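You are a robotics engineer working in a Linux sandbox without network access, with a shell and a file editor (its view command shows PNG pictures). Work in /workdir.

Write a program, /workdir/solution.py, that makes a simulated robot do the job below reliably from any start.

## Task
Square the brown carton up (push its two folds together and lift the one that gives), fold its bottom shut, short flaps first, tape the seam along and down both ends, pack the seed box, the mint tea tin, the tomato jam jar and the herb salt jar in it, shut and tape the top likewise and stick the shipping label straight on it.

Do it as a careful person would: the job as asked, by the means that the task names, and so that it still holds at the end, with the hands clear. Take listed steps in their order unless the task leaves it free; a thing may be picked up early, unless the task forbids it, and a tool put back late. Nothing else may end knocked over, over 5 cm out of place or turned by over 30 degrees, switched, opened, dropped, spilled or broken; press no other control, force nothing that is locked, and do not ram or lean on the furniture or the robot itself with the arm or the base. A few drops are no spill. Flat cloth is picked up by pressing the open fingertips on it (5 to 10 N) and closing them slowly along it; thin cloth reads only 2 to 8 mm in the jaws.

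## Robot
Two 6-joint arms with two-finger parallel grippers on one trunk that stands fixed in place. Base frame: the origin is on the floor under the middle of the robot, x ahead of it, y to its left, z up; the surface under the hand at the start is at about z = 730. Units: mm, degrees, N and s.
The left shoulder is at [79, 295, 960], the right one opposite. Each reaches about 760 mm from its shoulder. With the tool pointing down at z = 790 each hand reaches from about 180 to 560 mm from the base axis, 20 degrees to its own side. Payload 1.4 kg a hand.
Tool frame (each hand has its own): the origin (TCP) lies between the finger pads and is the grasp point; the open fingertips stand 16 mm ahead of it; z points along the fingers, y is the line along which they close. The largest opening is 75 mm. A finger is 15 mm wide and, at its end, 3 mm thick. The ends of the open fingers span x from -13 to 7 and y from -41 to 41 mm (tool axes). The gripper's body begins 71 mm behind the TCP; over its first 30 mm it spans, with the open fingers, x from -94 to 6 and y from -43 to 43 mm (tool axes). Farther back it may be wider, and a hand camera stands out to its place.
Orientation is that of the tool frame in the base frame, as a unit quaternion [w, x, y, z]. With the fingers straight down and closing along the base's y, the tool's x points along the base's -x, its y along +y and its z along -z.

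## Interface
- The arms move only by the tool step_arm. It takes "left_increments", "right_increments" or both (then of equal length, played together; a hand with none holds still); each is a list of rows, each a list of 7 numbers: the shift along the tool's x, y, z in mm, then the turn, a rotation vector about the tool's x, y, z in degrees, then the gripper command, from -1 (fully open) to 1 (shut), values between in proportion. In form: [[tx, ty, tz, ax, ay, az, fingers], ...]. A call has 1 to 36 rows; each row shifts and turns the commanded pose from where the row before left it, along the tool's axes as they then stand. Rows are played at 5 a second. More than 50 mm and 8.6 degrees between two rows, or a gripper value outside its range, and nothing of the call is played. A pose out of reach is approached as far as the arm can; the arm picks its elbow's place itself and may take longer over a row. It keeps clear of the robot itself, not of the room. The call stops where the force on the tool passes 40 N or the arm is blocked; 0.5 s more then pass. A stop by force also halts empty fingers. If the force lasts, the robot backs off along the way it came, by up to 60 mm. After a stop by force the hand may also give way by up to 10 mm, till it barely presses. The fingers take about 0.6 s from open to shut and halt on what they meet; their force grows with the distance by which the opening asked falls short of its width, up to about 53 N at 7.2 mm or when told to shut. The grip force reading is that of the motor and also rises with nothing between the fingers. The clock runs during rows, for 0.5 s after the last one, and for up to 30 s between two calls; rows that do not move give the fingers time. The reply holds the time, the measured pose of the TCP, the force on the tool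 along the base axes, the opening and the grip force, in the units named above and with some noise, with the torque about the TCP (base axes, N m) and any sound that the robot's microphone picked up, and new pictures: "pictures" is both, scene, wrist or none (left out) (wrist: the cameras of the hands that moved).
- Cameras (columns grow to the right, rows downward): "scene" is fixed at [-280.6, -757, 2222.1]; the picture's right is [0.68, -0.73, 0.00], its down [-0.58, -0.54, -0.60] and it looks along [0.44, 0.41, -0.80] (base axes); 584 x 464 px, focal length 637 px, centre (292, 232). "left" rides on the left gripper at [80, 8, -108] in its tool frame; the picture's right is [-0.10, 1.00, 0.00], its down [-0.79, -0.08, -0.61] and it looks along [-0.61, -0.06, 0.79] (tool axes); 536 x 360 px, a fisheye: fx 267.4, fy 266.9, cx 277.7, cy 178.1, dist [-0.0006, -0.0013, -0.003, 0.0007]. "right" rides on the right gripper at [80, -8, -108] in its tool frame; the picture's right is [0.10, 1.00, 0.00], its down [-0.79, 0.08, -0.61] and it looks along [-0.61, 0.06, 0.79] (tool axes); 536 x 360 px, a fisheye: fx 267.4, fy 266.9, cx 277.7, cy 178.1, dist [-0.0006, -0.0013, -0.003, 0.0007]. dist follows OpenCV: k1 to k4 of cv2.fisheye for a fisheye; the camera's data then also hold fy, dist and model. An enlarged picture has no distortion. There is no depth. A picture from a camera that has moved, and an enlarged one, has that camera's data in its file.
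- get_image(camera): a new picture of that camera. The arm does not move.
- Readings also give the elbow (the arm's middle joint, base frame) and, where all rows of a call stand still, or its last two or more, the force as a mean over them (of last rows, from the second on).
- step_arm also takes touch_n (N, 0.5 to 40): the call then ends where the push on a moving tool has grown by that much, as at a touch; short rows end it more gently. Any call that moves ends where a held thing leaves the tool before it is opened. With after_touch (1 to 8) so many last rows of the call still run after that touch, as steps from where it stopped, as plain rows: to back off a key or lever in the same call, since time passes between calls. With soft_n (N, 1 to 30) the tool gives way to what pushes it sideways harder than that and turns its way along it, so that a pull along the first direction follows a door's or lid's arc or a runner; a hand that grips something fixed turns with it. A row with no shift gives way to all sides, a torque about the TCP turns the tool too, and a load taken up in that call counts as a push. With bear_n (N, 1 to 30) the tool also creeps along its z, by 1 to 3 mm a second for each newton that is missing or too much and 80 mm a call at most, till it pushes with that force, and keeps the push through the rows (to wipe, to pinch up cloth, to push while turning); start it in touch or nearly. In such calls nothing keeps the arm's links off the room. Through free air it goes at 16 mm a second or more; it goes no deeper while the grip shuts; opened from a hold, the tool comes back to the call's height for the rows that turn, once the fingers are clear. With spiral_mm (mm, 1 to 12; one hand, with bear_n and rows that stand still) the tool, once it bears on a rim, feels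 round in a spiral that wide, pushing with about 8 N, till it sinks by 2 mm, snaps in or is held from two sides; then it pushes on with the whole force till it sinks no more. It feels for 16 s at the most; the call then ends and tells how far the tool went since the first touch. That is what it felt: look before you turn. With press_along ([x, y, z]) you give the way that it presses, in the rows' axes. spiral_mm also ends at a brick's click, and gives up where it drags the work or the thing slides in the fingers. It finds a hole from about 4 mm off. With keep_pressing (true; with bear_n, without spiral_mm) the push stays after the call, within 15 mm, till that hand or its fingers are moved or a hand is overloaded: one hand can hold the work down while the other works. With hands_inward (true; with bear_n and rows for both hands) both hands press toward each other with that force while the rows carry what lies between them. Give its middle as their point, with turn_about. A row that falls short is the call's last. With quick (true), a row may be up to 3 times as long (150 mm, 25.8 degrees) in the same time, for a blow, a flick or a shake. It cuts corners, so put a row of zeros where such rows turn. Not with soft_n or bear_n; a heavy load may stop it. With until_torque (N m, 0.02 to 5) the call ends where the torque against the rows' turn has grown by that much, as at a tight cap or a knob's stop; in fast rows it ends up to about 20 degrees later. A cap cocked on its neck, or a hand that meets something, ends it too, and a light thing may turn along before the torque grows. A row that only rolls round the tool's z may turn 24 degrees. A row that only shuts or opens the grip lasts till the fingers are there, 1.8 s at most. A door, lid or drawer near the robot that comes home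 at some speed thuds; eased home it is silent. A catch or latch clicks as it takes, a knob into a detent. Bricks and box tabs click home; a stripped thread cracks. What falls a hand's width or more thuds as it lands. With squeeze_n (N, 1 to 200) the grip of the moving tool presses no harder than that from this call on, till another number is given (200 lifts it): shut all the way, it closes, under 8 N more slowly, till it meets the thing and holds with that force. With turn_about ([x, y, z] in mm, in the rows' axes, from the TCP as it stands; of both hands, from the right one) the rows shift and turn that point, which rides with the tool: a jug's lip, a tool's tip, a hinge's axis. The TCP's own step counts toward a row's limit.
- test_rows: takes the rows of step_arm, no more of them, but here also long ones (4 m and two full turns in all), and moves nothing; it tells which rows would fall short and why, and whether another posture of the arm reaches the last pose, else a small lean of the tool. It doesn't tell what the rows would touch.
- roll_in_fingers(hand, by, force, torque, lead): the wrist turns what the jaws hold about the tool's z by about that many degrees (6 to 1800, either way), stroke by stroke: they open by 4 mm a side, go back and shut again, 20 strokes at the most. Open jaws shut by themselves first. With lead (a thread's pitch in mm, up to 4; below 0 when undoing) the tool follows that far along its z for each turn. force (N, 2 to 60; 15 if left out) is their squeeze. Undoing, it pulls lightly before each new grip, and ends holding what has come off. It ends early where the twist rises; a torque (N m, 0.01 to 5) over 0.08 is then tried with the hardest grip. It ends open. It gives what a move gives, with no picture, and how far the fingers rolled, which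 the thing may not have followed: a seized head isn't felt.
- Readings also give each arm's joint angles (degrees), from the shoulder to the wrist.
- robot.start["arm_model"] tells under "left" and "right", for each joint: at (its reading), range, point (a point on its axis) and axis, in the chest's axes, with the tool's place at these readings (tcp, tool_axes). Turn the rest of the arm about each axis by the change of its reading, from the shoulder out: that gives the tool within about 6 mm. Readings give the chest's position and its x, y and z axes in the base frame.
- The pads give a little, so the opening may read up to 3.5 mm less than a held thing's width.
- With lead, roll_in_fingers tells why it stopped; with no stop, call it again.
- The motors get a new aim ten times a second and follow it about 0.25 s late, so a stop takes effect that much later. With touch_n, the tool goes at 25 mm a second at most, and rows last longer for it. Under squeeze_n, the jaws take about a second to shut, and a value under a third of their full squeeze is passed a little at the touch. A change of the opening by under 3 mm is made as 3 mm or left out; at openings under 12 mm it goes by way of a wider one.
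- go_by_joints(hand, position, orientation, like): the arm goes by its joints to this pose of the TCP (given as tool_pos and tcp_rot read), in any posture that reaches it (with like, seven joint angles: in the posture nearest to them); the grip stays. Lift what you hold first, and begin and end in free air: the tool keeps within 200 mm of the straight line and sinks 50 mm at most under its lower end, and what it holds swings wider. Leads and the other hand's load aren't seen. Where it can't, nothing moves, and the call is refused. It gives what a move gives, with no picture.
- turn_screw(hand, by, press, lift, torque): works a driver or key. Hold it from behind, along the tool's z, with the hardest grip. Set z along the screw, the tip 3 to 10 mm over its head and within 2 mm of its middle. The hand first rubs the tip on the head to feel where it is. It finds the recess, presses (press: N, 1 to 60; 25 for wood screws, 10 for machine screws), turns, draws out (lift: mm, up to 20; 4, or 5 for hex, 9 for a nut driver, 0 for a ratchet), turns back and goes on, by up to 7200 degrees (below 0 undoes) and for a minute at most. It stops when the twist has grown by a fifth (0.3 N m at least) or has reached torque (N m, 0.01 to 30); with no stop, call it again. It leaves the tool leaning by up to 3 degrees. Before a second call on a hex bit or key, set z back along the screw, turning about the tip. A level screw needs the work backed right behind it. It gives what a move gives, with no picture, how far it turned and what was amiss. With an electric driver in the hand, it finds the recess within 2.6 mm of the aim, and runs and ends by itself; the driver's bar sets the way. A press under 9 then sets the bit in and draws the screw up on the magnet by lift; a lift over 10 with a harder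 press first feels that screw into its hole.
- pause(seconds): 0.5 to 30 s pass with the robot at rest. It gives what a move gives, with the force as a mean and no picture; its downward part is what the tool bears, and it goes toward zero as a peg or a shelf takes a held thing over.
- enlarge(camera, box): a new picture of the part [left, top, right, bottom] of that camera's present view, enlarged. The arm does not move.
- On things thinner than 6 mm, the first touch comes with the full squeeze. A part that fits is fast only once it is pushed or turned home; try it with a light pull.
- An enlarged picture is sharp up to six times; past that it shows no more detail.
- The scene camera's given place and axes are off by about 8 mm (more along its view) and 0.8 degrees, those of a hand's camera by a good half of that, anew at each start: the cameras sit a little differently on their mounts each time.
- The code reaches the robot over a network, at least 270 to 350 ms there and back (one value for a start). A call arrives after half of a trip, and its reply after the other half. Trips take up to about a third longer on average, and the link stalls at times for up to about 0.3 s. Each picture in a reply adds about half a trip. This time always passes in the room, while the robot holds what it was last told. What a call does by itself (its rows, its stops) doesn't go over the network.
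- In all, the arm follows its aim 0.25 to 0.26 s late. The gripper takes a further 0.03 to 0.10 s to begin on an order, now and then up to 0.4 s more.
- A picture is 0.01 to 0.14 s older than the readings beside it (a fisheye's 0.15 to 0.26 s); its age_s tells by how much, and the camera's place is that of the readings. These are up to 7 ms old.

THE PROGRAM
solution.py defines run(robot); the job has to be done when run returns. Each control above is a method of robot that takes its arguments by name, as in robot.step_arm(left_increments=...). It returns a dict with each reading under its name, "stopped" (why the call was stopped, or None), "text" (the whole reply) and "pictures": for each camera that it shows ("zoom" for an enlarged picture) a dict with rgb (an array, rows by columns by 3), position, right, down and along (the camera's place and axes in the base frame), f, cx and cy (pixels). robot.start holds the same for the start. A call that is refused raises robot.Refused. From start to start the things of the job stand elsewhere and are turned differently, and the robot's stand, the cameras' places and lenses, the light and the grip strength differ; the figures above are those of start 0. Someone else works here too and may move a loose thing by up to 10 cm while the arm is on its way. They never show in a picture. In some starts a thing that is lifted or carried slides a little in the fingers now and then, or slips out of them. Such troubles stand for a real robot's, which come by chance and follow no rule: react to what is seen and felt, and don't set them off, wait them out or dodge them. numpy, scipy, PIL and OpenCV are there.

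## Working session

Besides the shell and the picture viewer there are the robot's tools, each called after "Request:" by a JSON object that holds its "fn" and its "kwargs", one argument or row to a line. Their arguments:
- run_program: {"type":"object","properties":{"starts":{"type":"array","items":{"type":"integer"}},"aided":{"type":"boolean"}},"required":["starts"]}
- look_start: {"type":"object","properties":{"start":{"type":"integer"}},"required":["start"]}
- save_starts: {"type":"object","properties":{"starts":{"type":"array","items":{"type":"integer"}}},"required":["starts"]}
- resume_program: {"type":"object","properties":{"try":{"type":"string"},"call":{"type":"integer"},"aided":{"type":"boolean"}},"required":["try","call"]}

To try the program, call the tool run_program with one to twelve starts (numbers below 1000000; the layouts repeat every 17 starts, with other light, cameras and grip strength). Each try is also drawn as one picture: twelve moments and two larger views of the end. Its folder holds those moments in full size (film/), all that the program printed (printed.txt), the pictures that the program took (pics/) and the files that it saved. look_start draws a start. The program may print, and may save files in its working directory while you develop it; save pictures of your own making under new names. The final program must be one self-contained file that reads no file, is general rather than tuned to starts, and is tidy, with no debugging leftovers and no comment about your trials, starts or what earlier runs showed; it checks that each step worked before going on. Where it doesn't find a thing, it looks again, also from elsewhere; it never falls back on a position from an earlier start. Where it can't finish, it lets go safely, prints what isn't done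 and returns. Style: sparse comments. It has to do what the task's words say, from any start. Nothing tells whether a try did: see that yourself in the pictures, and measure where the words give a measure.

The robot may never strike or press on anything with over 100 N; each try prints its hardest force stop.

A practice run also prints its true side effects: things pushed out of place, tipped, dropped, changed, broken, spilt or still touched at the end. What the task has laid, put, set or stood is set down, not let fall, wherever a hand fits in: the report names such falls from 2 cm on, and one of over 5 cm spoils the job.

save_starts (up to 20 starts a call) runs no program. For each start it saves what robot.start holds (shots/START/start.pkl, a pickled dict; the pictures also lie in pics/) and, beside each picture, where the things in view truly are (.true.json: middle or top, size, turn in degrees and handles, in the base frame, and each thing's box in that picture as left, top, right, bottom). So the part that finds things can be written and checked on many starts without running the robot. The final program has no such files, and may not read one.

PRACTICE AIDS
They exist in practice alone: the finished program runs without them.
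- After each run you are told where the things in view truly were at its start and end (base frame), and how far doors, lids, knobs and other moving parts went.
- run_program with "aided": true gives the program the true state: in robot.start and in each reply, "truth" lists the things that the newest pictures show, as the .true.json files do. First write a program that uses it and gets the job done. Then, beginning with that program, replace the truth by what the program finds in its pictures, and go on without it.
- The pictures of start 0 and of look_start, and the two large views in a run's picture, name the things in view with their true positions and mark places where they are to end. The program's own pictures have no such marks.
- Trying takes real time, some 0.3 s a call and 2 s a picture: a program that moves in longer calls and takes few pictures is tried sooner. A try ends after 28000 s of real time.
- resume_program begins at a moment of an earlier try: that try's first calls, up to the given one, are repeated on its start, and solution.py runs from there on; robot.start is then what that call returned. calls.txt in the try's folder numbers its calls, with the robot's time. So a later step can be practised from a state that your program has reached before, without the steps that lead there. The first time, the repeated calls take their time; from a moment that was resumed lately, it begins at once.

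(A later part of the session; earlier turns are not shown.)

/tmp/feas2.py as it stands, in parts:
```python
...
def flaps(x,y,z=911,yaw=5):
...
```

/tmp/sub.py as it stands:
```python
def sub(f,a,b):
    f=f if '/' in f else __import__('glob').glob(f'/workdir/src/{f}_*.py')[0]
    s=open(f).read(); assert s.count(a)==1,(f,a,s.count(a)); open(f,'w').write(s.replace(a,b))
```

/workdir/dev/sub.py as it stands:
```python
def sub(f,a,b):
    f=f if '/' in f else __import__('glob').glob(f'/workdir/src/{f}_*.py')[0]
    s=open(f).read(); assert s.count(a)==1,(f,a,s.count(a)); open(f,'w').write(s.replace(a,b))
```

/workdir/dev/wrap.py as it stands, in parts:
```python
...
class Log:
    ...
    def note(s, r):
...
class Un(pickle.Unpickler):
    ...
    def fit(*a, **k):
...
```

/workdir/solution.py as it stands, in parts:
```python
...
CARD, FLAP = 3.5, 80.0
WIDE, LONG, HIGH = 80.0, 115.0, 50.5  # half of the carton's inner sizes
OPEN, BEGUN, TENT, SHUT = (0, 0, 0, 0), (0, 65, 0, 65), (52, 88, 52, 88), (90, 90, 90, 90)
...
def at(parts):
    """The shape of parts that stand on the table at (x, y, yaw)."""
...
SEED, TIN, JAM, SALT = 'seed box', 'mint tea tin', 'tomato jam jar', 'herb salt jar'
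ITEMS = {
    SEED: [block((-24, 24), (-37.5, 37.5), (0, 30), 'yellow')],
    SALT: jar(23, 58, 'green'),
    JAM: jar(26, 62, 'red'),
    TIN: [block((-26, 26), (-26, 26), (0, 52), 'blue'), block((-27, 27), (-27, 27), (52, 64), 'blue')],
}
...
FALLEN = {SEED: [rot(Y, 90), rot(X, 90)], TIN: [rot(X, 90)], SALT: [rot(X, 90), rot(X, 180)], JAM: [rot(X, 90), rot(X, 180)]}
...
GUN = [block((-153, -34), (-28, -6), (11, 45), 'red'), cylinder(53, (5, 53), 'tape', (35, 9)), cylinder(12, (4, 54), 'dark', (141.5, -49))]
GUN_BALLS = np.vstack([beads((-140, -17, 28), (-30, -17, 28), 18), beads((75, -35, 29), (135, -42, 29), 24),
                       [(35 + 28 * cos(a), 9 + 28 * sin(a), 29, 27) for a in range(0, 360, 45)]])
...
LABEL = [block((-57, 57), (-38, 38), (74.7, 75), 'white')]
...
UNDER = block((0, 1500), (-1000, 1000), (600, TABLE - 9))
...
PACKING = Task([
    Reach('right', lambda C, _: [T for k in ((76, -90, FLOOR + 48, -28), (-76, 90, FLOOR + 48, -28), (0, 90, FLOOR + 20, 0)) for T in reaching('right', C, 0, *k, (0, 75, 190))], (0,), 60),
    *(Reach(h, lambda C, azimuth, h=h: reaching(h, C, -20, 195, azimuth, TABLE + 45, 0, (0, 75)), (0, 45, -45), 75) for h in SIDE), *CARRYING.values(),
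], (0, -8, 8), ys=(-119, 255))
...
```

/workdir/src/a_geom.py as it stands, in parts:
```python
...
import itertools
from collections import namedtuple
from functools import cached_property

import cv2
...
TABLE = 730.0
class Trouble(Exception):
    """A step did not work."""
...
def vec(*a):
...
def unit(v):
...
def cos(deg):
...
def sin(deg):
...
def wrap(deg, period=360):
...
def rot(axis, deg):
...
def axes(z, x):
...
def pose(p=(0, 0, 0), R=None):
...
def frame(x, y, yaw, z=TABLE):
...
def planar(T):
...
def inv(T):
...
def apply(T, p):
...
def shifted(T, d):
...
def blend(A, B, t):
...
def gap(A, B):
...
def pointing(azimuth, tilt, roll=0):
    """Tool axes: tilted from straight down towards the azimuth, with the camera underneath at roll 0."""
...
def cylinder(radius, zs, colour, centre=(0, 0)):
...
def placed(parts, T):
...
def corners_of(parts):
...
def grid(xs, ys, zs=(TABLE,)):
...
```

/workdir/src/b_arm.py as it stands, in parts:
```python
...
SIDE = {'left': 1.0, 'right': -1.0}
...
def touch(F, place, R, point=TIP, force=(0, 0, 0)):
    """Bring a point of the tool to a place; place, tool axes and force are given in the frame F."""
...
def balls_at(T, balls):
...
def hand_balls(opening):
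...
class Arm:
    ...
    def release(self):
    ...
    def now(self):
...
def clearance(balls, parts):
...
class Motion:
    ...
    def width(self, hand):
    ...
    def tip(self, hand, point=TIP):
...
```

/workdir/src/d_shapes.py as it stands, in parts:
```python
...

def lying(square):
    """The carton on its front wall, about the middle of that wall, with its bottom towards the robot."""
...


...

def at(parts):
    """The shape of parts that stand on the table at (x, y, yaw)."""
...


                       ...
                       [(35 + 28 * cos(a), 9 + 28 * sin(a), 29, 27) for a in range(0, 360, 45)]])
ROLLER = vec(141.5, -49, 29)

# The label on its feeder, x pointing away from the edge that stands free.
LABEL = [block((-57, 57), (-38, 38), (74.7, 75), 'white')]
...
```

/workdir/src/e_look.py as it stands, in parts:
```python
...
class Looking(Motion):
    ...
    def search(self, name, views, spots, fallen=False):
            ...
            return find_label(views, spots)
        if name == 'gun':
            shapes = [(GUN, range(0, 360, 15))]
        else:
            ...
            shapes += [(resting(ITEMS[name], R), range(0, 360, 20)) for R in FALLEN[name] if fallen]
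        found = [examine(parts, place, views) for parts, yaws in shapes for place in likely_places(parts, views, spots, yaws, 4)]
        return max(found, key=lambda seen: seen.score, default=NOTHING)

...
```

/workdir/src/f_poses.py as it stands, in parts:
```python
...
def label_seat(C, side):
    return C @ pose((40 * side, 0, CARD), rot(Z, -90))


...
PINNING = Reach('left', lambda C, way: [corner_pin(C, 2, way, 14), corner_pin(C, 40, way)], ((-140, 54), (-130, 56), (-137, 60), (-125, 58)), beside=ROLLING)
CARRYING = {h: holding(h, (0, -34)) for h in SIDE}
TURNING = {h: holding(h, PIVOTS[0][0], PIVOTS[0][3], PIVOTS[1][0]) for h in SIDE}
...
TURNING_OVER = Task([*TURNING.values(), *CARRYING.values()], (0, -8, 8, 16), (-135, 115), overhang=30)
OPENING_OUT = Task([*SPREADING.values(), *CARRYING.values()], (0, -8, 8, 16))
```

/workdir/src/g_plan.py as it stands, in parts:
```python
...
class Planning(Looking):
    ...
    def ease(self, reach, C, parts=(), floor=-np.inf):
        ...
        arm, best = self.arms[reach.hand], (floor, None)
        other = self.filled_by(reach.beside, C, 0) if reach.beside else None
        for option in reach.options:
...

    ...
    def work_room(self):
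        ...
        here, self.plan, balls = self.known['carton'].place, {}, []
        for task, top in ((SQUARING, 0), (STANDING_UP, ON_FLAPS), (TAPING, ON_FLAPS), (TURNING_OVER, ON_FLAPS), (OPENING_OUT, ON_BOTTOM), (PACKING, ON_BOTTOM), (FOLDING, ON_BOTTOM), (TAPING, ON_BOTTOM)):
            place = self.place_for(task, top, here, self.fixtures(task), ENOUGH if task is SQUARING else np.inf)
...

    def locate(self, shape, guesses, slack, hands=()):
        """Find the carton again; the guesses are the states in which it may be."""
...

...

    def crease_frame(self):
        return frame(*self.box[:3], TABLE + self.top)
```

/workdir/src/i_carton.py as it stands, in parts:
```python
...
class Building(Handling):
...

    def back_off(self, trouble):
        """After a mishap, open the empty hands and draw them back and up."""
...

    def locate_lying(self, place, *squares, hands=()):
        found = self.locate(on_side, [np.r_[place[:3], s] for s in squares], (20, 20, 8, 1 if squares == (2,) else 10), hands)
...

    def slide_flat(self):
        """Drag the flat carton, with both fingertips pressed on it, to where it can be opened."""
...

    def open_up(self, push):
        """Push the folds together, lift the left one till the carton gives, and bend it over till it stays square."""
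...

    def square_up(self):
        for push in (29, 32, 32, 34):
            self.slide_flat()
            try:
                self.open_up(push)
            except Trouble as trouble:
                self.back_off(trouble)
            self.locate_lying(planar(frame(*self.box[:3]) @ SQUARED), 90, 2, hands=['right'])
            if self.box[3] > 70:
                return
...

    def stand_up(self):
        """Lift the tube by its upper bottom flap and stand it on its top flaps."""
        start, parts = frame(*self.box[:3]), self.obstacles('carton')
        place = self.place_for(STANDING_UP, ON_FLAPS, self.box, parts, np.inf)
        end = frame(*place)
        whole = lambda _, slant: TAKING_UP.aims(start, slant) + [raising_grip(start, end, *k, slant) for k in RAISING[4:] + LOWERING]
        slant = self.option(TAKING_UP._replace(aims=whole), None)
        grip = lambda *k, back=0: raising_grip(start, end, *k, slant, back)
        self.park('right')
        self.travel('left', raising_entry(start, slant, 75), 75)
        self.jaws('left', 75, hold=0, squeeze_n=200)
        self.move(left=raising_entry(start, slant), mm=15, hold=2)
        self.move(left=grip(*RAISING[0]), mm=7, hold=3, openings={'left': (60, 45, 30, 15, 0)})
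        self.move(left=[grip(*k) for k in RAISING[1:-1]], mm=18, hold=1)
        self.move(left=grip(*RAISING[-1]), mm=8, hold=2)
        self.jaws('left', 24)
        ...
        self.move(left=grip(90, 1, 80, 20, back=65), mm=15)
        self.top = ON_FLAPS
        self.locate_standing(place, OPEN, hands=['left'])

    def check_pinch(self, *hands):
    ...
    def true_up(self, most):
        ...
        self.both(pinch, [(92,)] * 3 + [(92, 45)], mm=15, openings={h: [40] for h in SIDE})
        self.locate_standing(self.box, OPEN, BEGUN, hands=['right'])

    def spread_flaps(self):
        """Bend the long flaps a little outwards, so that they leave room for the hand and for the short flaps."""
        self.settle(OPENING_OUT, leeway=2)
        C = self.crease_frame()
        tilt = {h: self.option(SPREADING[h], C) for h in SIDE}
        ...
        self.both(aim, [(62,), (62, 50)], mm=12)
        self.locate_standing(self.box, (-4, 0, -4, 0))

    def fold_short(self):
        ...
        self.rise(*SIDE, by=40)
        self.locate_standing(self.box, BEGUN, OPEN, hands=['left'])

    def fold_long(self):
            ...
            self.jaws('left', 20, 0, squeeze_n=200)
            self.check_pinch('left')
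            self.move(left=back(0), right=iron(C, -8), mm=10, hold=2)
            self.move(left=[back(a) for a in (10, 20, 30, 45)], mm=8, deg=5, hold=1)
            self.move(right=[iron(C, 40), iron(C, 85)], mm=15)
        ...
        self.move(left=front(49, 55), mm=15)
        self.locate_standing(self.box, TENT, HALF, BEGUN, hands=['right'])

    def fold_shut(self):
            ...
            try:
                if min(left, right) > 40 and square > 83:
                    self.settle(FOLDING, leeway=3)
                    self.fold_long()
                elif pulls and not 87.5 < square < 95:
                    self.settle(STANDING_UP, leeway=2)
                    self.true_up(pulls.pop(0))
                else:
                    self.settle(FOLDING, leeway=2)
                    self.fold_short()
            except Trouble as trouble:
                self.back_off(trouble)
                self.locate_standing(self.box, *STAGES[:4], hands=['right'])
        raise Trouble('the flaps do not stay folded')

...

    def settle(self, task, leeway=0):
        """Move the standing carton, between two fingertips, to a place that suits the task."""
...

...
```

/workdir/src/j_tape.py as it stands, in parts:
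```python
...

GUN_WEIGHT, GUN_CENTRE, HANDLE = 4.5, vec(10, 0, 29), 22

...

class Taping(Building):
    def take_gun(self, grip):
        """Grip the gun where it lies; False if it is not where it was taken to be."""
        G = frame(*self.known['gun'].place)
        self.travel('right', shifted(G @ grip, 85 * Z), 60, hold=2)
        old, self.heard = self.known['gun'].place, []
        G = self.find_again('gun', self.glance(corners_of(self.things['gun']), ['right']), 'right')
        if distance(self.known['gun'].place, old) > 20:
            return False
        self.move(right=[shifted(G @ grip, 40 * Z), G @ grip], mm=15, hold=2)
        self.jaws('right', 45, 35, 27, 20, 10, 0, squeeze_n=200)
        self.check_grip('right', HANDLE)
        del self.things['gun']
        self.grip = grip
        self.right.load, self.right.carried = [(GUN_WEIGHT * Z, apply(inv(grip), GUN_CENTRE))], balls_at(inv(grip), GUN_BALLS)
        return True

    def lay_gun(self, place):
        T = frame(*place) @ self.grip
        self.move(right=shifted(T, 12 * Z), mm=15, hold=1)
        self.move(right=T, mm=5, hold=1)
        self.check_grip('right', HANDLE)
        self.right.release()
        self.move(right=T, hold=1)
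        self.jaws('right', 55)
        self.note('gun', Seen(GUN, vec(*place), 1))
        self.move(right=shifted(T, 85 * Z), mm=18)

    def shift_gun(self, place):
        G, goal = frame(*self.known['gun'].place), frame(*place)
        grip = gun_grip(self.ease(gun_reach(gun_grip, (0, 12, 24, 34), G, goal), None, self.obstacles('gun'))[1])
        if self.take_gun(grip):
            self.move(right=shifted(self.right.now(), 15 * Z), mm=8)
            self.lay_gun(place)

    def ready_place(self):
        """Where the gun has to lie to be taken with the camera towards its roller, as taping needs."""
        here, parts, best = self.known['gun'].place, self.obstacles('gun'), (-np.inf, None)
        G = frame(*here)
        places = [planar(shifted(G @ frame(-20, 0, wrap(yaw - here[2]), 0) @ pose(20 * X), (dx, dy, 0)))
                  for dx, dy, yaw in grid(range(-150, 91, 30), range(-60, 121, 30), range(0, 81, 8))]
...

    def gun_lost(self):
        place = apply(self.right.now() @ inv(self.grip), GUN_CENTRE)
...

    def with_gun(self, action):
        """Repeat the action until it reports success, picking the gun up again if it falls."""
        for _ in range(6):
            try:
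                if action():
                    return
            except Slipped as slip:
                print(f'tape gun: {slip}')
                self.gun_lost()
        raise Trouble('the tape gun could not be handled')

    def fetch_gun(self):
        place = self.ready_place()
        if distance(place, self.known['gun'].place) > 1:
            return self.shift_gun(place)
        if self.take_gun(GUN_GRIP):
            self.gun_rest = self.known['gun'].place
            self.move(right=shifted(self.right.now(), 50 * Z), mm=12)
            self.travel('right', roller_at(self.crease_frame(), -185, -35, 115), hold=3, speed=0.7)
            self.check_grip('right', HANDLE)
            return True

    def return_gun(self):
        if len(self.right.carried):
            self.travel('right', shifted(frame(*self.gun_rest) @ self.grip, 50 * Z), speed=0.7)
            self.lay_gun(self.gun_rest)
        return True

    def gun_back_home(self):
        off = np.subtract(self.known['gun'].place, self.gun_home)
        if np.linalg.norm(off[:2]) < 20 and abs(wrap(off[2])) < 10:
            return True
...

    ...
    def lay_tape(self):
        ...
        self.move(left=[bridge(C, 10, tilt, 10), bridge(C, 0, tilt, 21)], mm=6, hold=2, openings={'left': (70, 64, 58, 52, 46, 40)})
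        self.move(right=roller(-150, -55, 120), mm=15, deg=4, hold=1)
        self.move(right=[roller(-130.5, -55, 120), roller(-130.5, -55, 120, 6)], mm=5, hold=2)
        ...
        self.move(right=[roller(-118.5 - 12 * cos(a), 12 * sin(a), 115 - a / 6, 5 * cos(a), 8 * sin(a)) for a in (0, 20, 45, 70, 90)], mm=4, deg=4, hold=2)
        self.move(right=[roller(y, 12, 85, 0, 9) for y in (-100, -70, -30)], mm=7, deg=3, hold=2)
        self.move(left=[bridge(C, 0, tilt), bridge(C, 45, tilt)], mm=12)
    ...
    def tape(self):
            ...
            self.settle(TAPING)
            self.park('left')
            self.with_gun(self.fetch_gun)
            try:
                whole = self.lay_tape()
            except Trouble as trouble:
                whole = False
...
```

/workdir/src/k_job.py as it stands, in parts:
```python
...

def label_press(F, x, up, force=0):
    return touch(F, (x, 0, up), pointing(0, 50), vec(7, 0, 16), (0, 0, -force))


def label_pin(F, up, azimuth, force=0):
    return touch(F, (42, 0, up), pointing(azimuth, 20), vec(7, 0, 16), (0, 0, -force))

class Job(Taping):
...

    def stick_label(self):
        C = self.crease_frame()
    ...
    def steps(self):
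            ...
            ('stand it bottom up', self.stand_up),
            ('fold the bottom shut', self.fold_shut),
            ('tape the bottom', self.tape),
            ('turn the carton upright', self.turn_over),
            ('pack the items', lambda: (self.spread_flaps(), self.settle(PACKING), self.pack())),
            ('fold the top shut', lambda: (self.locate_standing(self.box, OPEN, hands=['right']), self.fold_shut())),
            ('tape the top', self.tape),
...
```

View /tmp/v.png

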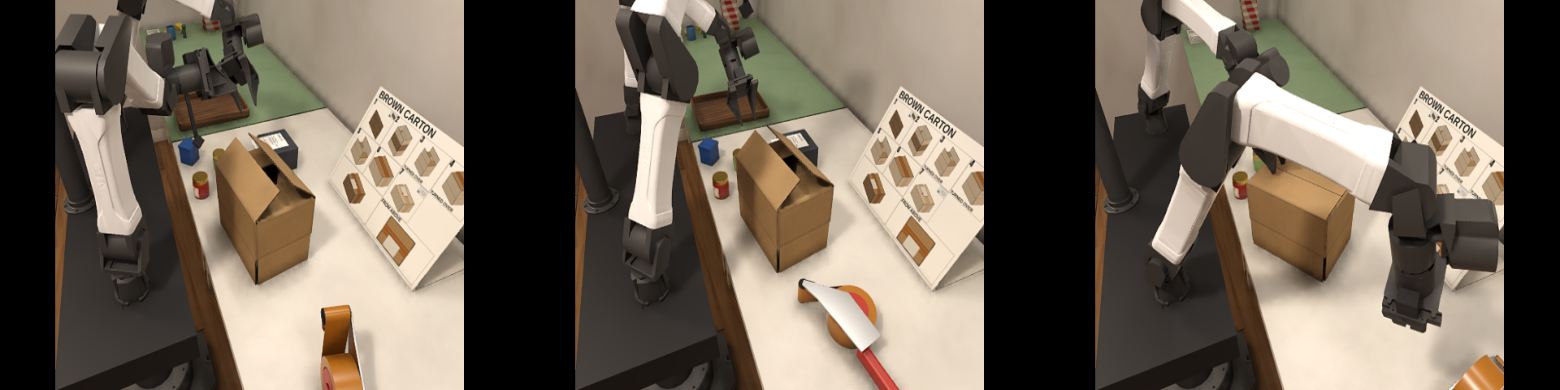

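```bash
cd /workdir; python3 - <<'E'
exec(open('/tmp/sub.py').read())
def cut(f,a,b,new):
    f=__import__('glob').glob(f'/workdir/src/{f}_*.py')[0]; s=open(f).read(); i=s.index(a); k=s.index(b,i) if b else len(s); open(f,'w').write(s[:i]+new+s[k:])
open('/tmp/sub.py','a').write('''
def cut(f,a,b,new):
    f=__import__('glob').glob(f'/workdir/src/{f}_*.py')[0]; s=open(f).read(); assert s.count(a)==1,a; i=s.index(a); k=s.index(b,i) if b else len(s); open(f,'w').write(s[:i]+new+s[k:])
''')
cut('d','def lying(square):','def at(parts):','''def lying(square, top_flaps=0):
    """The carton on a long wall, about the middle of that wall, open towards the robot."""
    return placed(carton(square, lower=[top_flaps] * 4), pose((0, -WIDE * cos(square), CARD + WIDE * sin(square)), rot(Y, -90)))


# How the carton stands, named by the height of its upper creases.
LYING, ON_WALL, ON_FLAPS, ON_BOTTOM = 0, 2 * WIDE, 2 * HIGH + FLAP, 2 * HIGH + CARD


def carton_at(stance, v):
    """The carton at (x, y, yaw, square and, if it stands on end, the upper flaps' angles)."""
    if stance in (LYING, ON_WALL):
        return placed(lying(v[3], 90 * (stance == ON_WALL)), frame(*v[:3]))
    return placed(carton(v[3], v[4:], [90 * (stance == ON_BOTTOM)] * 4), frame(*v[:3], TABLE + stance - HIGH))


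''')
sub('d',"def lying(square, top_flaps=0):","def lying(square, far_flaps=0):")
sub('d',"lower=[top_flaps]","lower=[far_flaps]")
sub('d',"ROLLER = vec(141.5, -49, 29)\n","ROLLER = vec(141.5, -49, 29)\nFALLEN['gun'] = [rot(X, 180), rot(X, -90) @ rot(Z, -21), rot(X, 90) @ rot(Z, 6.4)]\n")
sub('a',"from functools import cached_property","from functools import cached_property, partial")
cut('e',"        if name == 'gun':\n            shapes","        found = [examine","""        upright = GUN if name == 'gun' else ITEMS[name]
        shapes = [(upright, {'gun': range(0, 360, 15), SEED: range(0, 180, 20), TIN: range(0, 90, 22)}.get(name, [0]))]
        shapes += [(resting(upright, R), range(0, 360, 18)) for R in FALLEN[name] if fallen]
""")
cut('g','    def locate(self','    def crease_frame','''    def locate(self, *states, hands=()):
        """Find the carton again; the states (stance, values) are those in which it may be, the likeliest first."""
        self.things['carton'] = carton_at(*states[0])
        points, empty = corners_of(self.things['carton']), [h for h in ('right', 'left') if not len(self.arms[h].carried)]
        self.park(*empty[::-1], clear_of=points)
        views, spare, starts = self.glance(points), empty * 2, states
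        for hand in hands:
            views += self.look(hand, points, 1, (300, 420))
        while True:
            fits = [(stance, fit(partial(carton_at, stance), v, views, (20, 20, 8, 1 + v[3] / 18, 6, 3, 6, 3)[:len(v)])) for stance, v in starts]
            stance, found = max(fits, key=lambda f: f[1].quality * f[1].points)
            if found.quality > 0.68 and (found.doubt[:3] < (2, 2, 1.5)).all() or not spare:
                break
            views += self.look(spare.pop(0), points, 1, (320, 450))
            starts = [(stance, found.values)] + [(s, np.r_[place, v[3:]]) for s, v in states for place in likely_places(
                placed(carton_at(s, np.r_[0, 0, 0, v[3:]]), pose(-TABLE * Z)), views, around(v, 120, 15), v[2] + np.arange(-32, 33, 8), 2)]
        if found.quality < 0.45:
            raise Trouble('the carton is not as it should be')
        self.top, self.box, self.things['carton'] = stance, found.values, carton_at(stance, found.values)
        return self.box

    def locate_standing(self, place, *stages, hands=()):
        guesses = [np.r_[place[:3], 90, flaps] for flaps in stages] or [np.r_[place[:3], self.box[3:]]]
        return self.locate(*((self.top, g) for g in guesses), hands=hands)

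    def locate_lying(self, place, *squares, hands=()):
        return self.locate(*((LYING, np.r_[place[:3], s]) for s in squares), hands=hands)

''')
sub('g',"    top = 0\n","    top = LYING\n")
cut('i','    def locate_lying(self','    def slide_flat','')
cut('i','    def back_off(self','    def slide_flat','''    def attempt(self, action, *arguments):
        """After a mishap in the action, open the empty hands and draw them back and up."""
        try:
            return action(*arguments)
        except Trouble as trouble:
            print(f'Mishap: {trouble}')
        if self.width('right') < 10:
            self.right.release()
        low = [h for h in SIDE if self.tip(h)[2] < TABLE + (self.top or ON_FLAPS) + 110]
        self.move(hold=3, openings={h: [max(arm.opening, 24)] for h, arm in self.arms.items() if not len(arm.carried)}, **{h: self.arms[h].now() for h in low})
        for h in low:
            with suppress(Trouble):
                self.move(mm=15, **{h: [self.arms[h].now() @ pose(-20 * Z), shifted(self.arms[h].now() @ pose(-45 * Z), 50 * Z)]})

''')
sub('a',"from collections import namedtuple\n","from collections import namedtuple\nfrom contextlib import suppress\n")
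cut('i','    def slide_flat(self','    def open_up','''    def drag_flat(self, goal):
        """Drag the flat carton with both fingertips pressed on it."""
        C, D = frame(*self.box[:3]), frame(*goal)
        tilt = {r.hand: self.option(r, blend(C, D, 0.5)) for r in SLIDING}
        way = {h: unit((tip_on_flat(D, h).T - tip_on_flat(C, h).T)[:2, 3]) for h in SIDE}
        aim = lambda h, t, force, drag, up: tip_on_flat(blend(C, D, t), h, force, drag * way[h], up, tilt[h])
        self.approach({h: aim(h, 0, 0, 0, 70) for h in SIDE})
        self.both(aim, [(0, 0, 0, 15)])
        self.both(aim, [(0, 0, 0, 0), (0, 9, 0, 0)], mm=6, hold=2)
        self.both(aim, [(t, 9, 4, 0) for t in (0, 0.25, 0.5, 0.75, 1)], mm=7, hold=2)
        self.both(aim, [(1, 0, 0, 0), (1, 0, 0, 60)], mm=10)

    def slide_flat(self):
        for _ in range(4):
            goal = self.place_for(SQUARING, LYING, self.box, self.obstacles('carton'))
            if distance(goal, self.box) < 8:
                return
            self.attempt(self.drag_flat, goal)
            self.locate_lying(goal, 2)

''')
cut('i','    def square_up(self','    def stand_up','''    def square_up(self):
        for push in (29, 32, 32, 34, 34):
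            self.slide_flat()
            self.attempt(self.open_up, push)
            if self.locate_lying(planar(frame(*self.box[:3]) @ SQUARED), 90, 2, hands=['right'])[3] > 70:
                return
        raise Trouble('the carton does not stay square')

''')
sub('i','''    def stand_up(self):
        """Lift the tube by its upper bottom flap and stand it on its top flaps."""
        start, parts = frame(*self.box[:3]), self.obstacles('carton')
        place = self.place_for(STANDING_UP, ON_FLAPS, self.box, parts, np.inf)
        end = frame(*place)
''','''    def raise_tube(self, place):
        """Lift the tube by its upper bottom flap and stand it on its top flaps."""
        start, end = frame(*self.box[:3]), frame(*place)
''')
sub('i',"""        self.move(left=[grip(*k) for k in RAISING[1:-1]], mm=18, hold=1)
""","""        self.check_pinch('left')
        self.move(left=[grip(*k) for k in RAISING[1:-1]], mm=18, hold=1)
""")
sub('i',"""        self.top = ON_FLAPS
        self.locate_standing(place, OPEN, hands=['left'])
""","""
    def stand_up(self):
        for _ in range(4):
            if self.box[3] < 65:
                self.square_up()
            place = self.place_for(STANDING_UP, ON_FLAPS, self.box, self.obstacles('carton'), np.inf)
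            self.attempt(self.raise_tube, place)
            self.locate((ON_FLAPS, np.r_[place, 88, OPEN]), (LYING, self.box), (LYING, np.r_[self.box[:3], 2]), hands=['left'])
            if self.top == ON_FLAPS:
                return
        raise Trouble('the carton does not stand')
""")
sub('i',"""        self.locate_standing(self.box, OPEN, BEGUN, hands=['right'])

    def spread_flaps""","""
    def spread_flaps""")
sub('i',"        self.settle(OPENING_OUT, leeway=2)\n","")
sub('i',"        self.locate_standing(self.box, (-4, 0, -4, 0))\n","")
sub('i',"        self.locate_standing(self.box, BEGUN, OPEN, hands=['left'])\n","")
sub('i',"        self.locate_standing(self.box, TENT, HALF, BEGUN, hands=['right'])\n","")
cut('i',"            try:\n                if min(left","        raise Trouble('the flaps do","""            if min(left, right) > 40 and square > 83:
                self.settle(FOLDING, leeway=3)
                self.attempt(self.fold_long)
                self.locate_standing(self.box, TENT, HALF, BEGUN, hands=['right'])
            elif pulls and not 87.5 < square < 95:
                self.settle(STANDING_UP, leeway=2)
                self.attempt(self.true_up, pulls.pop(0))
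                self.locate_standing(self.box, OPEN, BEGUN, hands=['right'])
            else:
                self.settle(FOLDING, leeway=2)
                self.attempt(self.fold_short)
                self.locate_standing(self.box, BEGUN, OPEN, hands=['left'])
""")
cut('i','    def settle(self',None,'''    def carry(self, goal):
        """Move the standing carton between two fingertips."""
        C, D = self.crease_frame(), frame(*goal, TABLE + self.top)
        first, last = ({h: self.option(CARRYING[h], F) for h in SIDE} for F in (C, D))
        lift = 0 if self.packed else 10
        aim = lambda h, t, up, *k: side_grip(blend(C, D, t), h, 0, up - 34, first[h] + t * (last[h] - first[h]), *k)
        self.hold_sides(C, 0, -34, first)
        self.both(aim, [(t, lift, 0, 11) for t in (0, 0.33, 0.67, 1)] + [(1, 0, 0, 11)], mm=10, deg=5, hold=2)
        self.both(aim, [(1, 0, 0), (1, 5, 32)], mm=10)

    def settle(self, task, leeway=0):
        """Bring the standing carton to a place that suits the task."""
        for _ in range(3):
            goal = self.place_for(task, self.top, self.box, self.obstacles('carton', *['gun'] * (task is TAPING)), ENOUGH - leeway)
            if distance(goal, self.box) < 8:
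                return
            self.attempt(self.carry, goal)
            self.locate_standing(goal)

    def swing_round(self):
        """Quarter turns: lifted off centre between two fingertips, the carton swings round by its weight."""
        first = int(self.top == ON_WALL)
        C = frame(*self.box[:3], TABLE + ON_FLAPS) @ pose(-6.5 * first * X)
        turns = {h: self.option(TURNING[h], C) for h in SIDE}
        aim = lambda h, x, z, *k: side_grip(C, h, x, z, turns[h], *k)
        self.hold_sides(C, *PIVOTS[first][0], turns)
        for path, then in list(zip(PIVOTS, ([(*PIVOTS[1][0], 20), (*PIVOTS[1][0], 0)], [(0, -20, 45)])))[first:]:
            self.both(aim, [(*path[0], 0, 11)], mm=10, hold=2)
            self.both(aim, [(*p, 0, 11) for p in path[1:-1]], mm=10, hold=3)
            self.both(aim, [(*path[-1], 0, 11)], mm=10, hold=2)
            self.both(aim, [(*path[-1], 0), (*path[-1], 22)] + then, mm=10, hold=1)

    def turn_over(self):
        for _ in range(4):
            if self.top == ON_FLAPS:
                self.settle(TURNING_OVER)
            self.attempt(self.swing_round)
            place = np.r_[self.box[:3], 90]
            self.locate((ON_BOTTOM, np.r_[place, OPEN]), (ON_WALL, place), (ON_FLAPS, np.r_[place, SHUT]), hands=['right'])
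            if self.top == ON_BOTTOM:
                return
        raise Trouble('the carton does not turn over')

    def fill(self):
        self.settle(OPENING_OUT, leeway=2)
        self.attempt(self.spread_flaps)
        self.locate_standing(self.box, (-4, 0, -4, 0))
        self.settle(PACKING)
        self.pack()
        for name in self.packed:
            del self.things[name]
        self.locate_standing(self.box, hands=['right'])


''')
sub('k',"lambda: (self.spread_flaps(), self.settle(PACKING), self.pack())","self.fill")
sub('k',"lambda: (self.locate_standing(self.box, OPEN, hands=['right']), self.fold_shut())","self.fold_shut")
# ---- gun
cut('j','class Taping(Building):','    def shift_gun','''class Taping(Building):
    def gun_frame(self):
        return frame(*self.known['gun'].place) @ self.known['gun'].parts[0].T

    def take_gun(self, grip):
        """Grip the gun where it lies; False if it is not where it was taken to be."""
        G = self.gun_frame()
        self.travel('right', shifted(G @ grip, 85 * Z), 60, hold=2)
        self.find_again('gun', self.glance(corners_of(self.things['gun']), ['right']), 'right')
        if max(np.divide(gap(G, self.gun_frame()), (20, 10))) > 1:
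            return False
        G = self.gun_frame()
        self.move(right=[shifted(G @ grip, 40 * Z), G @ grip], mm=15, hold=2)
        self.jaws('right', 45, 35, 27, 20, 10, 0, squeeze_n=200)
        del self.things['gun']
        self.grip = grip
        self.right.load, self.right.carried = [(GUN_WEIGHT * Z, apply(inv(grip), GUN_CENTRE))], balls_at(inv(grip), GUN_BALLS)
        self.check_handle()
        return True

    def check_handle(self):
        self.check_grip('right', abs(self.grip[:3, 1]) @ HANDLE)

    def put_gun(self, G, opening):
        T = G @ self.grip
        self.move(right=shifted(T, 12 * Z), mm=15, hold=1)
        self.move(right=T, mm=5, hold=1)
        self.check_handle()
        self.right.release()
        self.move(right=T, hold=1)
        self.jaws('right', opening)
        return T

    def lay_gun(self, place):
        T = self.put_gun(frame(*place), 55)
        self.note('gun', Seen(GUN, vec(*place), 1))
        self.move(right=shifted(T, 85 * Z), mm=18)

    def roll_gun(self):
        """Set a fallen gun down so far rolled that it tips a quarter turn towards its proper side."""
        G, parts = self.gun_frame(), self.obstacles('gun') + [UNDER]
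        down = np.round(-G[2, :3])
        P = resting(GUN, rot(X, -102) @ rot(Z, -21) if down[2] else rot(X, -42 * down[1]))[0].T
        holds = [pose((-60, -17, 28), axes(down, s * X) @ rot(Y, t)) for t in (0, 15, -15) for s in (1, -1)]
        holds = [grip for grip in holds if clearance(balls_at(grip, hand_balls(40)), GUN[1:]) > 3]
        picks = [(self.ease(gun_reach(lambda g: g, [grip], G), None, parts)[0], grip) for grip in holds]
        middle, best = apply(frame(*self.gun_home), 0 * Z), (-np.inf,)
        for place in grid(middle[0] + np.arange(-40, 81, 40), middle[1] + np.arange(-40, 81, 40), range(0, 360, 20)):
            F = frame(*place) @ P
            balls = balls_at(F, GUN_BALLS)
            room = min((clearance(balls, parts[:-1]) - 45) / 3, (balls[:, 0].min() - self.edge - 25) / 3)
            for easy, grip in picks:
                if min(room, easy) > best[0]:
                    way = lambda *_: [F @ grip, shifted(F @ grip, 60 * Z), F @ grip @ pose(-70 * Z)]
                    best = max(best, (min(room, easy, self.ease(Reach('right', way, opening=70), None, parts, best[0])[0]), F, grip), key=lambda b: b[0])
        _, F, grip = best
        if self.take_gun(grip):
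            self.rise('right', by=60, mm=12)
            self.travel('right', shifted(F @ grip, 60 * Z), speed=0.7)
            T = self.put_gun(F, 70)
            self.move(right=[T @ pose(-70 * Z), shifted(T @ pose(-70 * Z), 60 * Z)], mm=8)
            self.look_for_gun(apply(F, GUN_CENTRE))

    def look_for_gun(self, place):
        self.things['gun'] = placed([cylinder(160, (0, 110), None)], frame(*place[:2], 0))
        spots = around(place, 150, 50) + 20 * Z
        self.seek('gun', self.look('right', spots, 3, (300, 420)) + [self.overview(spots)], True)

''')
sub('j',"GUN_WEIGHT, GUN_CENTRE, HANDLE = 4.5, vec(10, 0, 29), 22","GUN_WEIGHT, GUN_CENTRE, HANDLE = 4.5, vec(10, 0, 29), vec(0, 22, 34)")
cut('j','    def gun_lost(self','    def fetch_gun','''    def with_gun(self, action):
        """Repeat the action until it reports success, picking the gun up again if it falls."""
        for _ in range(12):
            if 'gun' not in self.things and not len(self.right.carried):
                place = apply(self.right.now() @ inv(self.grip), GUN_CENTRE)
                self.jaws('right', 60, hold=1)
                self.rise('right', by=max(TABLE + 170 - self.tip('right')[2], 20))
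                self.look_for_gun(place)
            if self.attempt(action if self.known['gun'].parts is GUN or len(self.right.carried) else self.roll_gun):
                return
        raise Trouble('the tape gun could not be handled')

''')
cut('j','    def fetch_gun(self','    def return_gun','''    def fetch_gun(self):
        if not len(self.right.carried):
            place = self.ready_place()
            if distance(place, self.known['gun'].place) > 1:
                return self.shift_gun(place)
            if not self.take_gun(GUN_GRIP):
                return False
            self.gun_rest = self.known['gun'].place
            self.move(right=shifted(self.right.now(), 50 * Z), mm=12)
        if self.grip is not GUN_GRIP:
            return not self.return_gun()
        self.travel('right', roller_at(self.crease_frame(), -185, -35, 115), hold=3, speed=0.7)
        self.check_handle()
        return True

''')
sub('j',"""    def gun_back_home(self):
""","""    def gun_back_home(self):
        self.return_gun()
""")
sub('j',"""        if self.take_gun(grip):
            self.move(right=shifted(self.right.now(), 15 * Z), mm=8)
            self.lay_gun(place)""","""        if self.take_gun(grip):
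            self.gun_rest = place
            self.move(right=shifted(self.right.now(), 15 * Z), mm=8)
            self.lay_gun(place)""")
cut('j',"            try:\n                whole = self.lay_tape()","            self.park('left')\n            self.with_gun(self.return","            whole = self.attempt(self.lay_tape)\n")
cut('j',"        self.move(right=roller(-150, -55, 120)","        self.move(right=[roller(y, 12, 85","""        self.move(right=roller(-150, -60, 120), mm=15, deg=4, hold=1)
        self.move(right=[roller(-130.5, -60, 120), roller(-130.5, -60, 120, 6)], mm=5, hold=2)
        self.heard = []
        self.move(right=[roller(-130.5, -30, 118, 5), roller(-130.5, -14, 115, 3)], mm=8, deg=4, hold=1)
        self.move(right=[roller(*k) for k in ((-129, 2, 112, 2), (-120, 11, 106, 2, 1), (-108, 12, 98, 2, 5))], mm=4, deg=4, hold=1)
""")
sub('j',"for y in (-100, -70, -30)]","for y in (-90, -60, -30)]")
# ---- job
cut('k','    def stick_label(self',None,'''    def take_label(self, tilt):
        """Pinch the label's free end and lift it off the feeder; True if it has left the feeder."""
        for _ in range(3):
            old = self.known['label']
            self.travel('left', label_pinch(frame(*old.place, TABLE + 75), tilt, -60, 60), 30, hold=2)
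            views = [self.view('left')]
            found = fit(at(LABEL), old.place, views, (15, 15, 12), (18, 8, 3), 6, 'dark')
            if found.quality > 0.5 and found.points > 20 and distance(found.values, old.place) < 25:
                break
            self.seek('label', self.look('left', around(old.place, 140, 35) + 75 * Z, 2))
        F = frame(*found.values, TABLE + 75)
        self.move(left=label_pinch(F, tilt, -35, 5), hold=1)
        self.move(left=label_pinch(F, tilt), mm=8, hold=2)
        self.jaws('left', 0, hold=4, squeeze_n=200)
        self.move(left=label_pinch(F, tilt, 0, 40), mm=5)
        self.move(left=label_pinch(F, tilt, 0, 125), mm=10, hold=1)
        bed = apply(F, grid((10, 25, 40), (-20, 0, 20), [0]))
        return not np.nan_to_num(share(self.glance(bed, ()), 'dark', bed), nan=1).mean() < 0.15

    def lay_label(self, P, tilt):
        azimuth = self.option(Reach('right', lambda _, a: [label_pin(P, 50, a), label_pin(P, 0, a, 8)], (120, 90, 150, 60)), None)
        self.move(left=label_pinch(P, tilt, 18, 100), hold=3)
        self.move(left=[label_pinch(P, tilt, *k) for k in LABEL_ARC], mm=4, hold=2)
        self.travel('right', label_pin(P, 50, azimuth), 0)
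        self.move(right=[label_pin(P, 0, azimuth), label_pin(P, 0, azimuth, 10)], mm=8, hold=1)
        self.move(left=label_pinch(P, tilt, 0, 7), hold=3, openings={'left': [10]})
        self.move(left=label_pinch(P, tilt, -25, 8), mm=4, hold=1)
        self.move(left=label_pinch(P, tilt, -45, 40), mm=8)
        self.move(right=label_pin(P, 70, azimuth), mm=12)
        self.park('right')
        self.move(left=label_press(P, -48, 25), openings={'left': [50]})
        for x in (-48, -20, 10, 45):
            self.move(left=[label_press(P, x, 12), label_press(P, x, 0), label_press(P, x, 0, 8), label_press(P, x, 0), label_press(P, x, 12)], mm=6)
        self.rise('left')

    def stick_label(self):
        self.settle(LABELLING, leeway=1)
        side, tilt = self.option(SEATING, self.crease_frame())
        if not any(self.attempt(self.take_label, tilt) for _ in range(3)):
            raise Trouble('the label does not come off its feeder')
        P = label_seat(self.crease_frame(), side)
        self.attempt(self.lay_label, P, tilt)
        self.park(*SIDE, clear_of=corners_of(self.things['carton']))
        face = lambda v: placed(LABEL, frame(*v, P[2, 3] - 75))
        views = self.glance(corners_of(face(planar(P)))) + self.look('left', corners_of(face(planar(P))))
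        found = fit(face, planar(P), views, (15, 15, 12), (18, 8, 3), 6, 'card tape')
        if found.quality < 0.4 or abs(wrap(found.values[2] - planar(P)[2])) > 10:
            raise Trouble('the label does not lie straight')

    def let_go(self):
        for action in (self.return_gun, partial(self.park, 'left'), partial(self.park, 'right')):
            with suppress(Trouble):
                self.attempt(action)

    def steps(self):
        return [
            ('find the things and make room', self.get_ready),
            ('square the carton up', self.square_up),
            ('stand it bottom up', self.stand_up),
            ('fold the bottom shut', self.fold_shut),
            ('tape the bottom', self.tape),
            ('turn the carton upright', self.turn_over),
            ('pack the items', self.fill),
            ('fold the top shut', self.fold_shut),
            ('tape the top', self.tape),
            ('put the tape gun back', partial(self.with_gun, self.gun_back_home)),
            ('stick the label on', self.stick_label),
        ]


def run(robot):
    job = Job(robot)
    steps = job.steps()
    try:
        while steps:
            steps[0][1]()
            del steps[0]
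    except Exception as trouble:
        print(f'Stopped: {trouble}. Not done: {", ".join(what for what, _ in steps)}.')
    job.let_go()
''')
cut('k','def label_press(','def label_pin(','')
sub('f',"""    return C @ pose((40 * side, 0, CARD), rot(Z, -90))
""","""    return C @ pose((41.5 * side, 0, CARD), rot(Z, -90))


def label_press(F, x, up, force=0):
    return touch(F, (x, 0, up), pointing(0, 50), vec(7, 0, 16), (0, 0, -force))
""")
sub('f',"CARRYING = {h: holding","""SEATING = Reach('left', lambda C, o: [label_pinch(label_seat(C, o[0]), o[1], *k) for k in ((18, 90), (0, 2), (-45, 30))] + [label_press(label_seat(C, o[0]), x, 0, 8) for x in (-45, 45)],
                list(itertools.product((-1, 1), (63, 68, 58))), 10)
CARRYING = {h: holding""")
sub('f',"OPENING_OUT = Task(","LABELLING = Task([SEATING, *CARRYING.values()], (30, 20, 10, 0))\nOPENING_OUT = Task(")
sub('g',"((SQUARING, 0), (STANDING_UP","((SQUARING, LYING), (STANDING_UP")
E
grep -n "back_off\|on_side\|standing(" src/*.py dev/dryrun.py dev/wrap.py | grep -v locate_standing; cat dev/dryrun.py
```

```text
# kinematic dry run of the whole job on layouts: python3 dev/dryrun.py 0 1 2
__name__='x'
exec(open('/workdir/dev/pl1.py').read())
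import traceback,collections
I=lambda v:'('+','.join('%.0f'%x for x in v)+')' if v is not None else '-'
def where(): return next(f'{f.name}:{f.lineno}' for f in traceback.extract_stack()[::-1] if f.filename=='<string>' and f.name not in ('play','move','both','jaws','<lambda>','approach','travel','rise','<dictcomp>'))
def dry(s,verbose=False):
    global fit,examine
    j=setup(s); bad={}; clock=[0]; marks=[]
    fit=lambda shape,g,*a,**k: Fit(np.array(g,float),0.9,100,np.zeros(len(g)))
    examine=lambda parts,place,*a: Seen(parts,place,1)
    j.view=lambda *a: None; j.glance=lambda *a: []; j.check_grip=lambda *a: None; j.rest=lambda s: None
    j.force=lambda h: vec(0,40,0); j.hearing=lambda snd: snd=='rip' or not j.heard and where().endswith('x')
    j.survey=lambda: None
    def flag(k,v):
        k=(where(),k); bad[k]=min(bad.get(k,99),v)
    def play(paths,openings=None,**o):
        n=max(map(len,paths.values())); clock[0]+=n/5+0.85
        for i in range(n):
            B={}
            for h,arm in j.arms.items():
                if h in paths:
                    T=paths[h][min(i,len(paths[h])-1)]
                    if openings and h in openings: arm.opening=openings[h][min(i,len(openings[h])-1)]
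                    mm,deg=gap(arm.cmd,T)
                    if mm>49 or deg>8.5: flag(h[0]+'jump',-max(mm,deg))
                    arm.cmd=T
                q,m=arm.solve(arm.cmd); B[h]=arm.balls(q)
                if h in paths:
                    if m<0: flag(h[0]+'reach',m)
                    if i%2 and i<n-1: continue
                    c=clearance(B[h],BODY)
                    if c<0: flag(h[0]+'body',c)
                    for name,parts in j.things.items():
                        if name=='carton':
                            nb=len(B[h])-len(arm.carried)-len(PALM)-2*len(FINGER)
                            c=clearance(np.vstack([B[h][:nb],B[h][nb+2*len(FINGER):nb+2*len(FINGER)+len(PALM)]]),parts[::3])
                        else: c=clearance(B[h],parts)
                        if c<0: flag(h[0]+name[:4],c)
                    c=(B[h][:,2]-B[h][:,3]).min()-TABLE
                    if c<-12: flag(h[0]+'table',c)
            if len(B)==2 and not(i%2 and i<n-1):
                c=spacing(*B.values())
                if c<0: flag('arms',c)
        for h in paths: j.arms[h].read=j.arms[h].chain(j.arms[h].last_stop)[0] if j.arms[h].last_stop.any() else j.arms[h].cmd
    j.play=play
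    for name in ('settle','transfer','slide_flat','shift_gun','draw_near','true_up'):
        def w(*a,f=getattr(j,name),name=name,**k):
            t=clock[0]; r=f(*a,**k)
            if clock[0]>t: marks.append(name[:5]+(I(j.box[:3]) if name=='settle' else a[1].hand[0]+a[0][:2] if name=='transfer' else ''))
            return r
        setattr(j,name,w)
    t=time.time()
    try:
        for k,(what,step) in enumerate(j.steps()):
            step(); marks.append(f'|{k}')
            if k==2: j.box[3]=87
    except Exception: print(traceback.format_exc()[-500:])
    print(s,'clock %.0f cpu %.0f'%(clock[0],time.time()-t),*marks)
    print('   ',*[f'{w}/{k}{v:.0f}' for (w,k),v in bad.items()],flush=True)
for s in map(int,sys.argv[1:]): dry(s)
```

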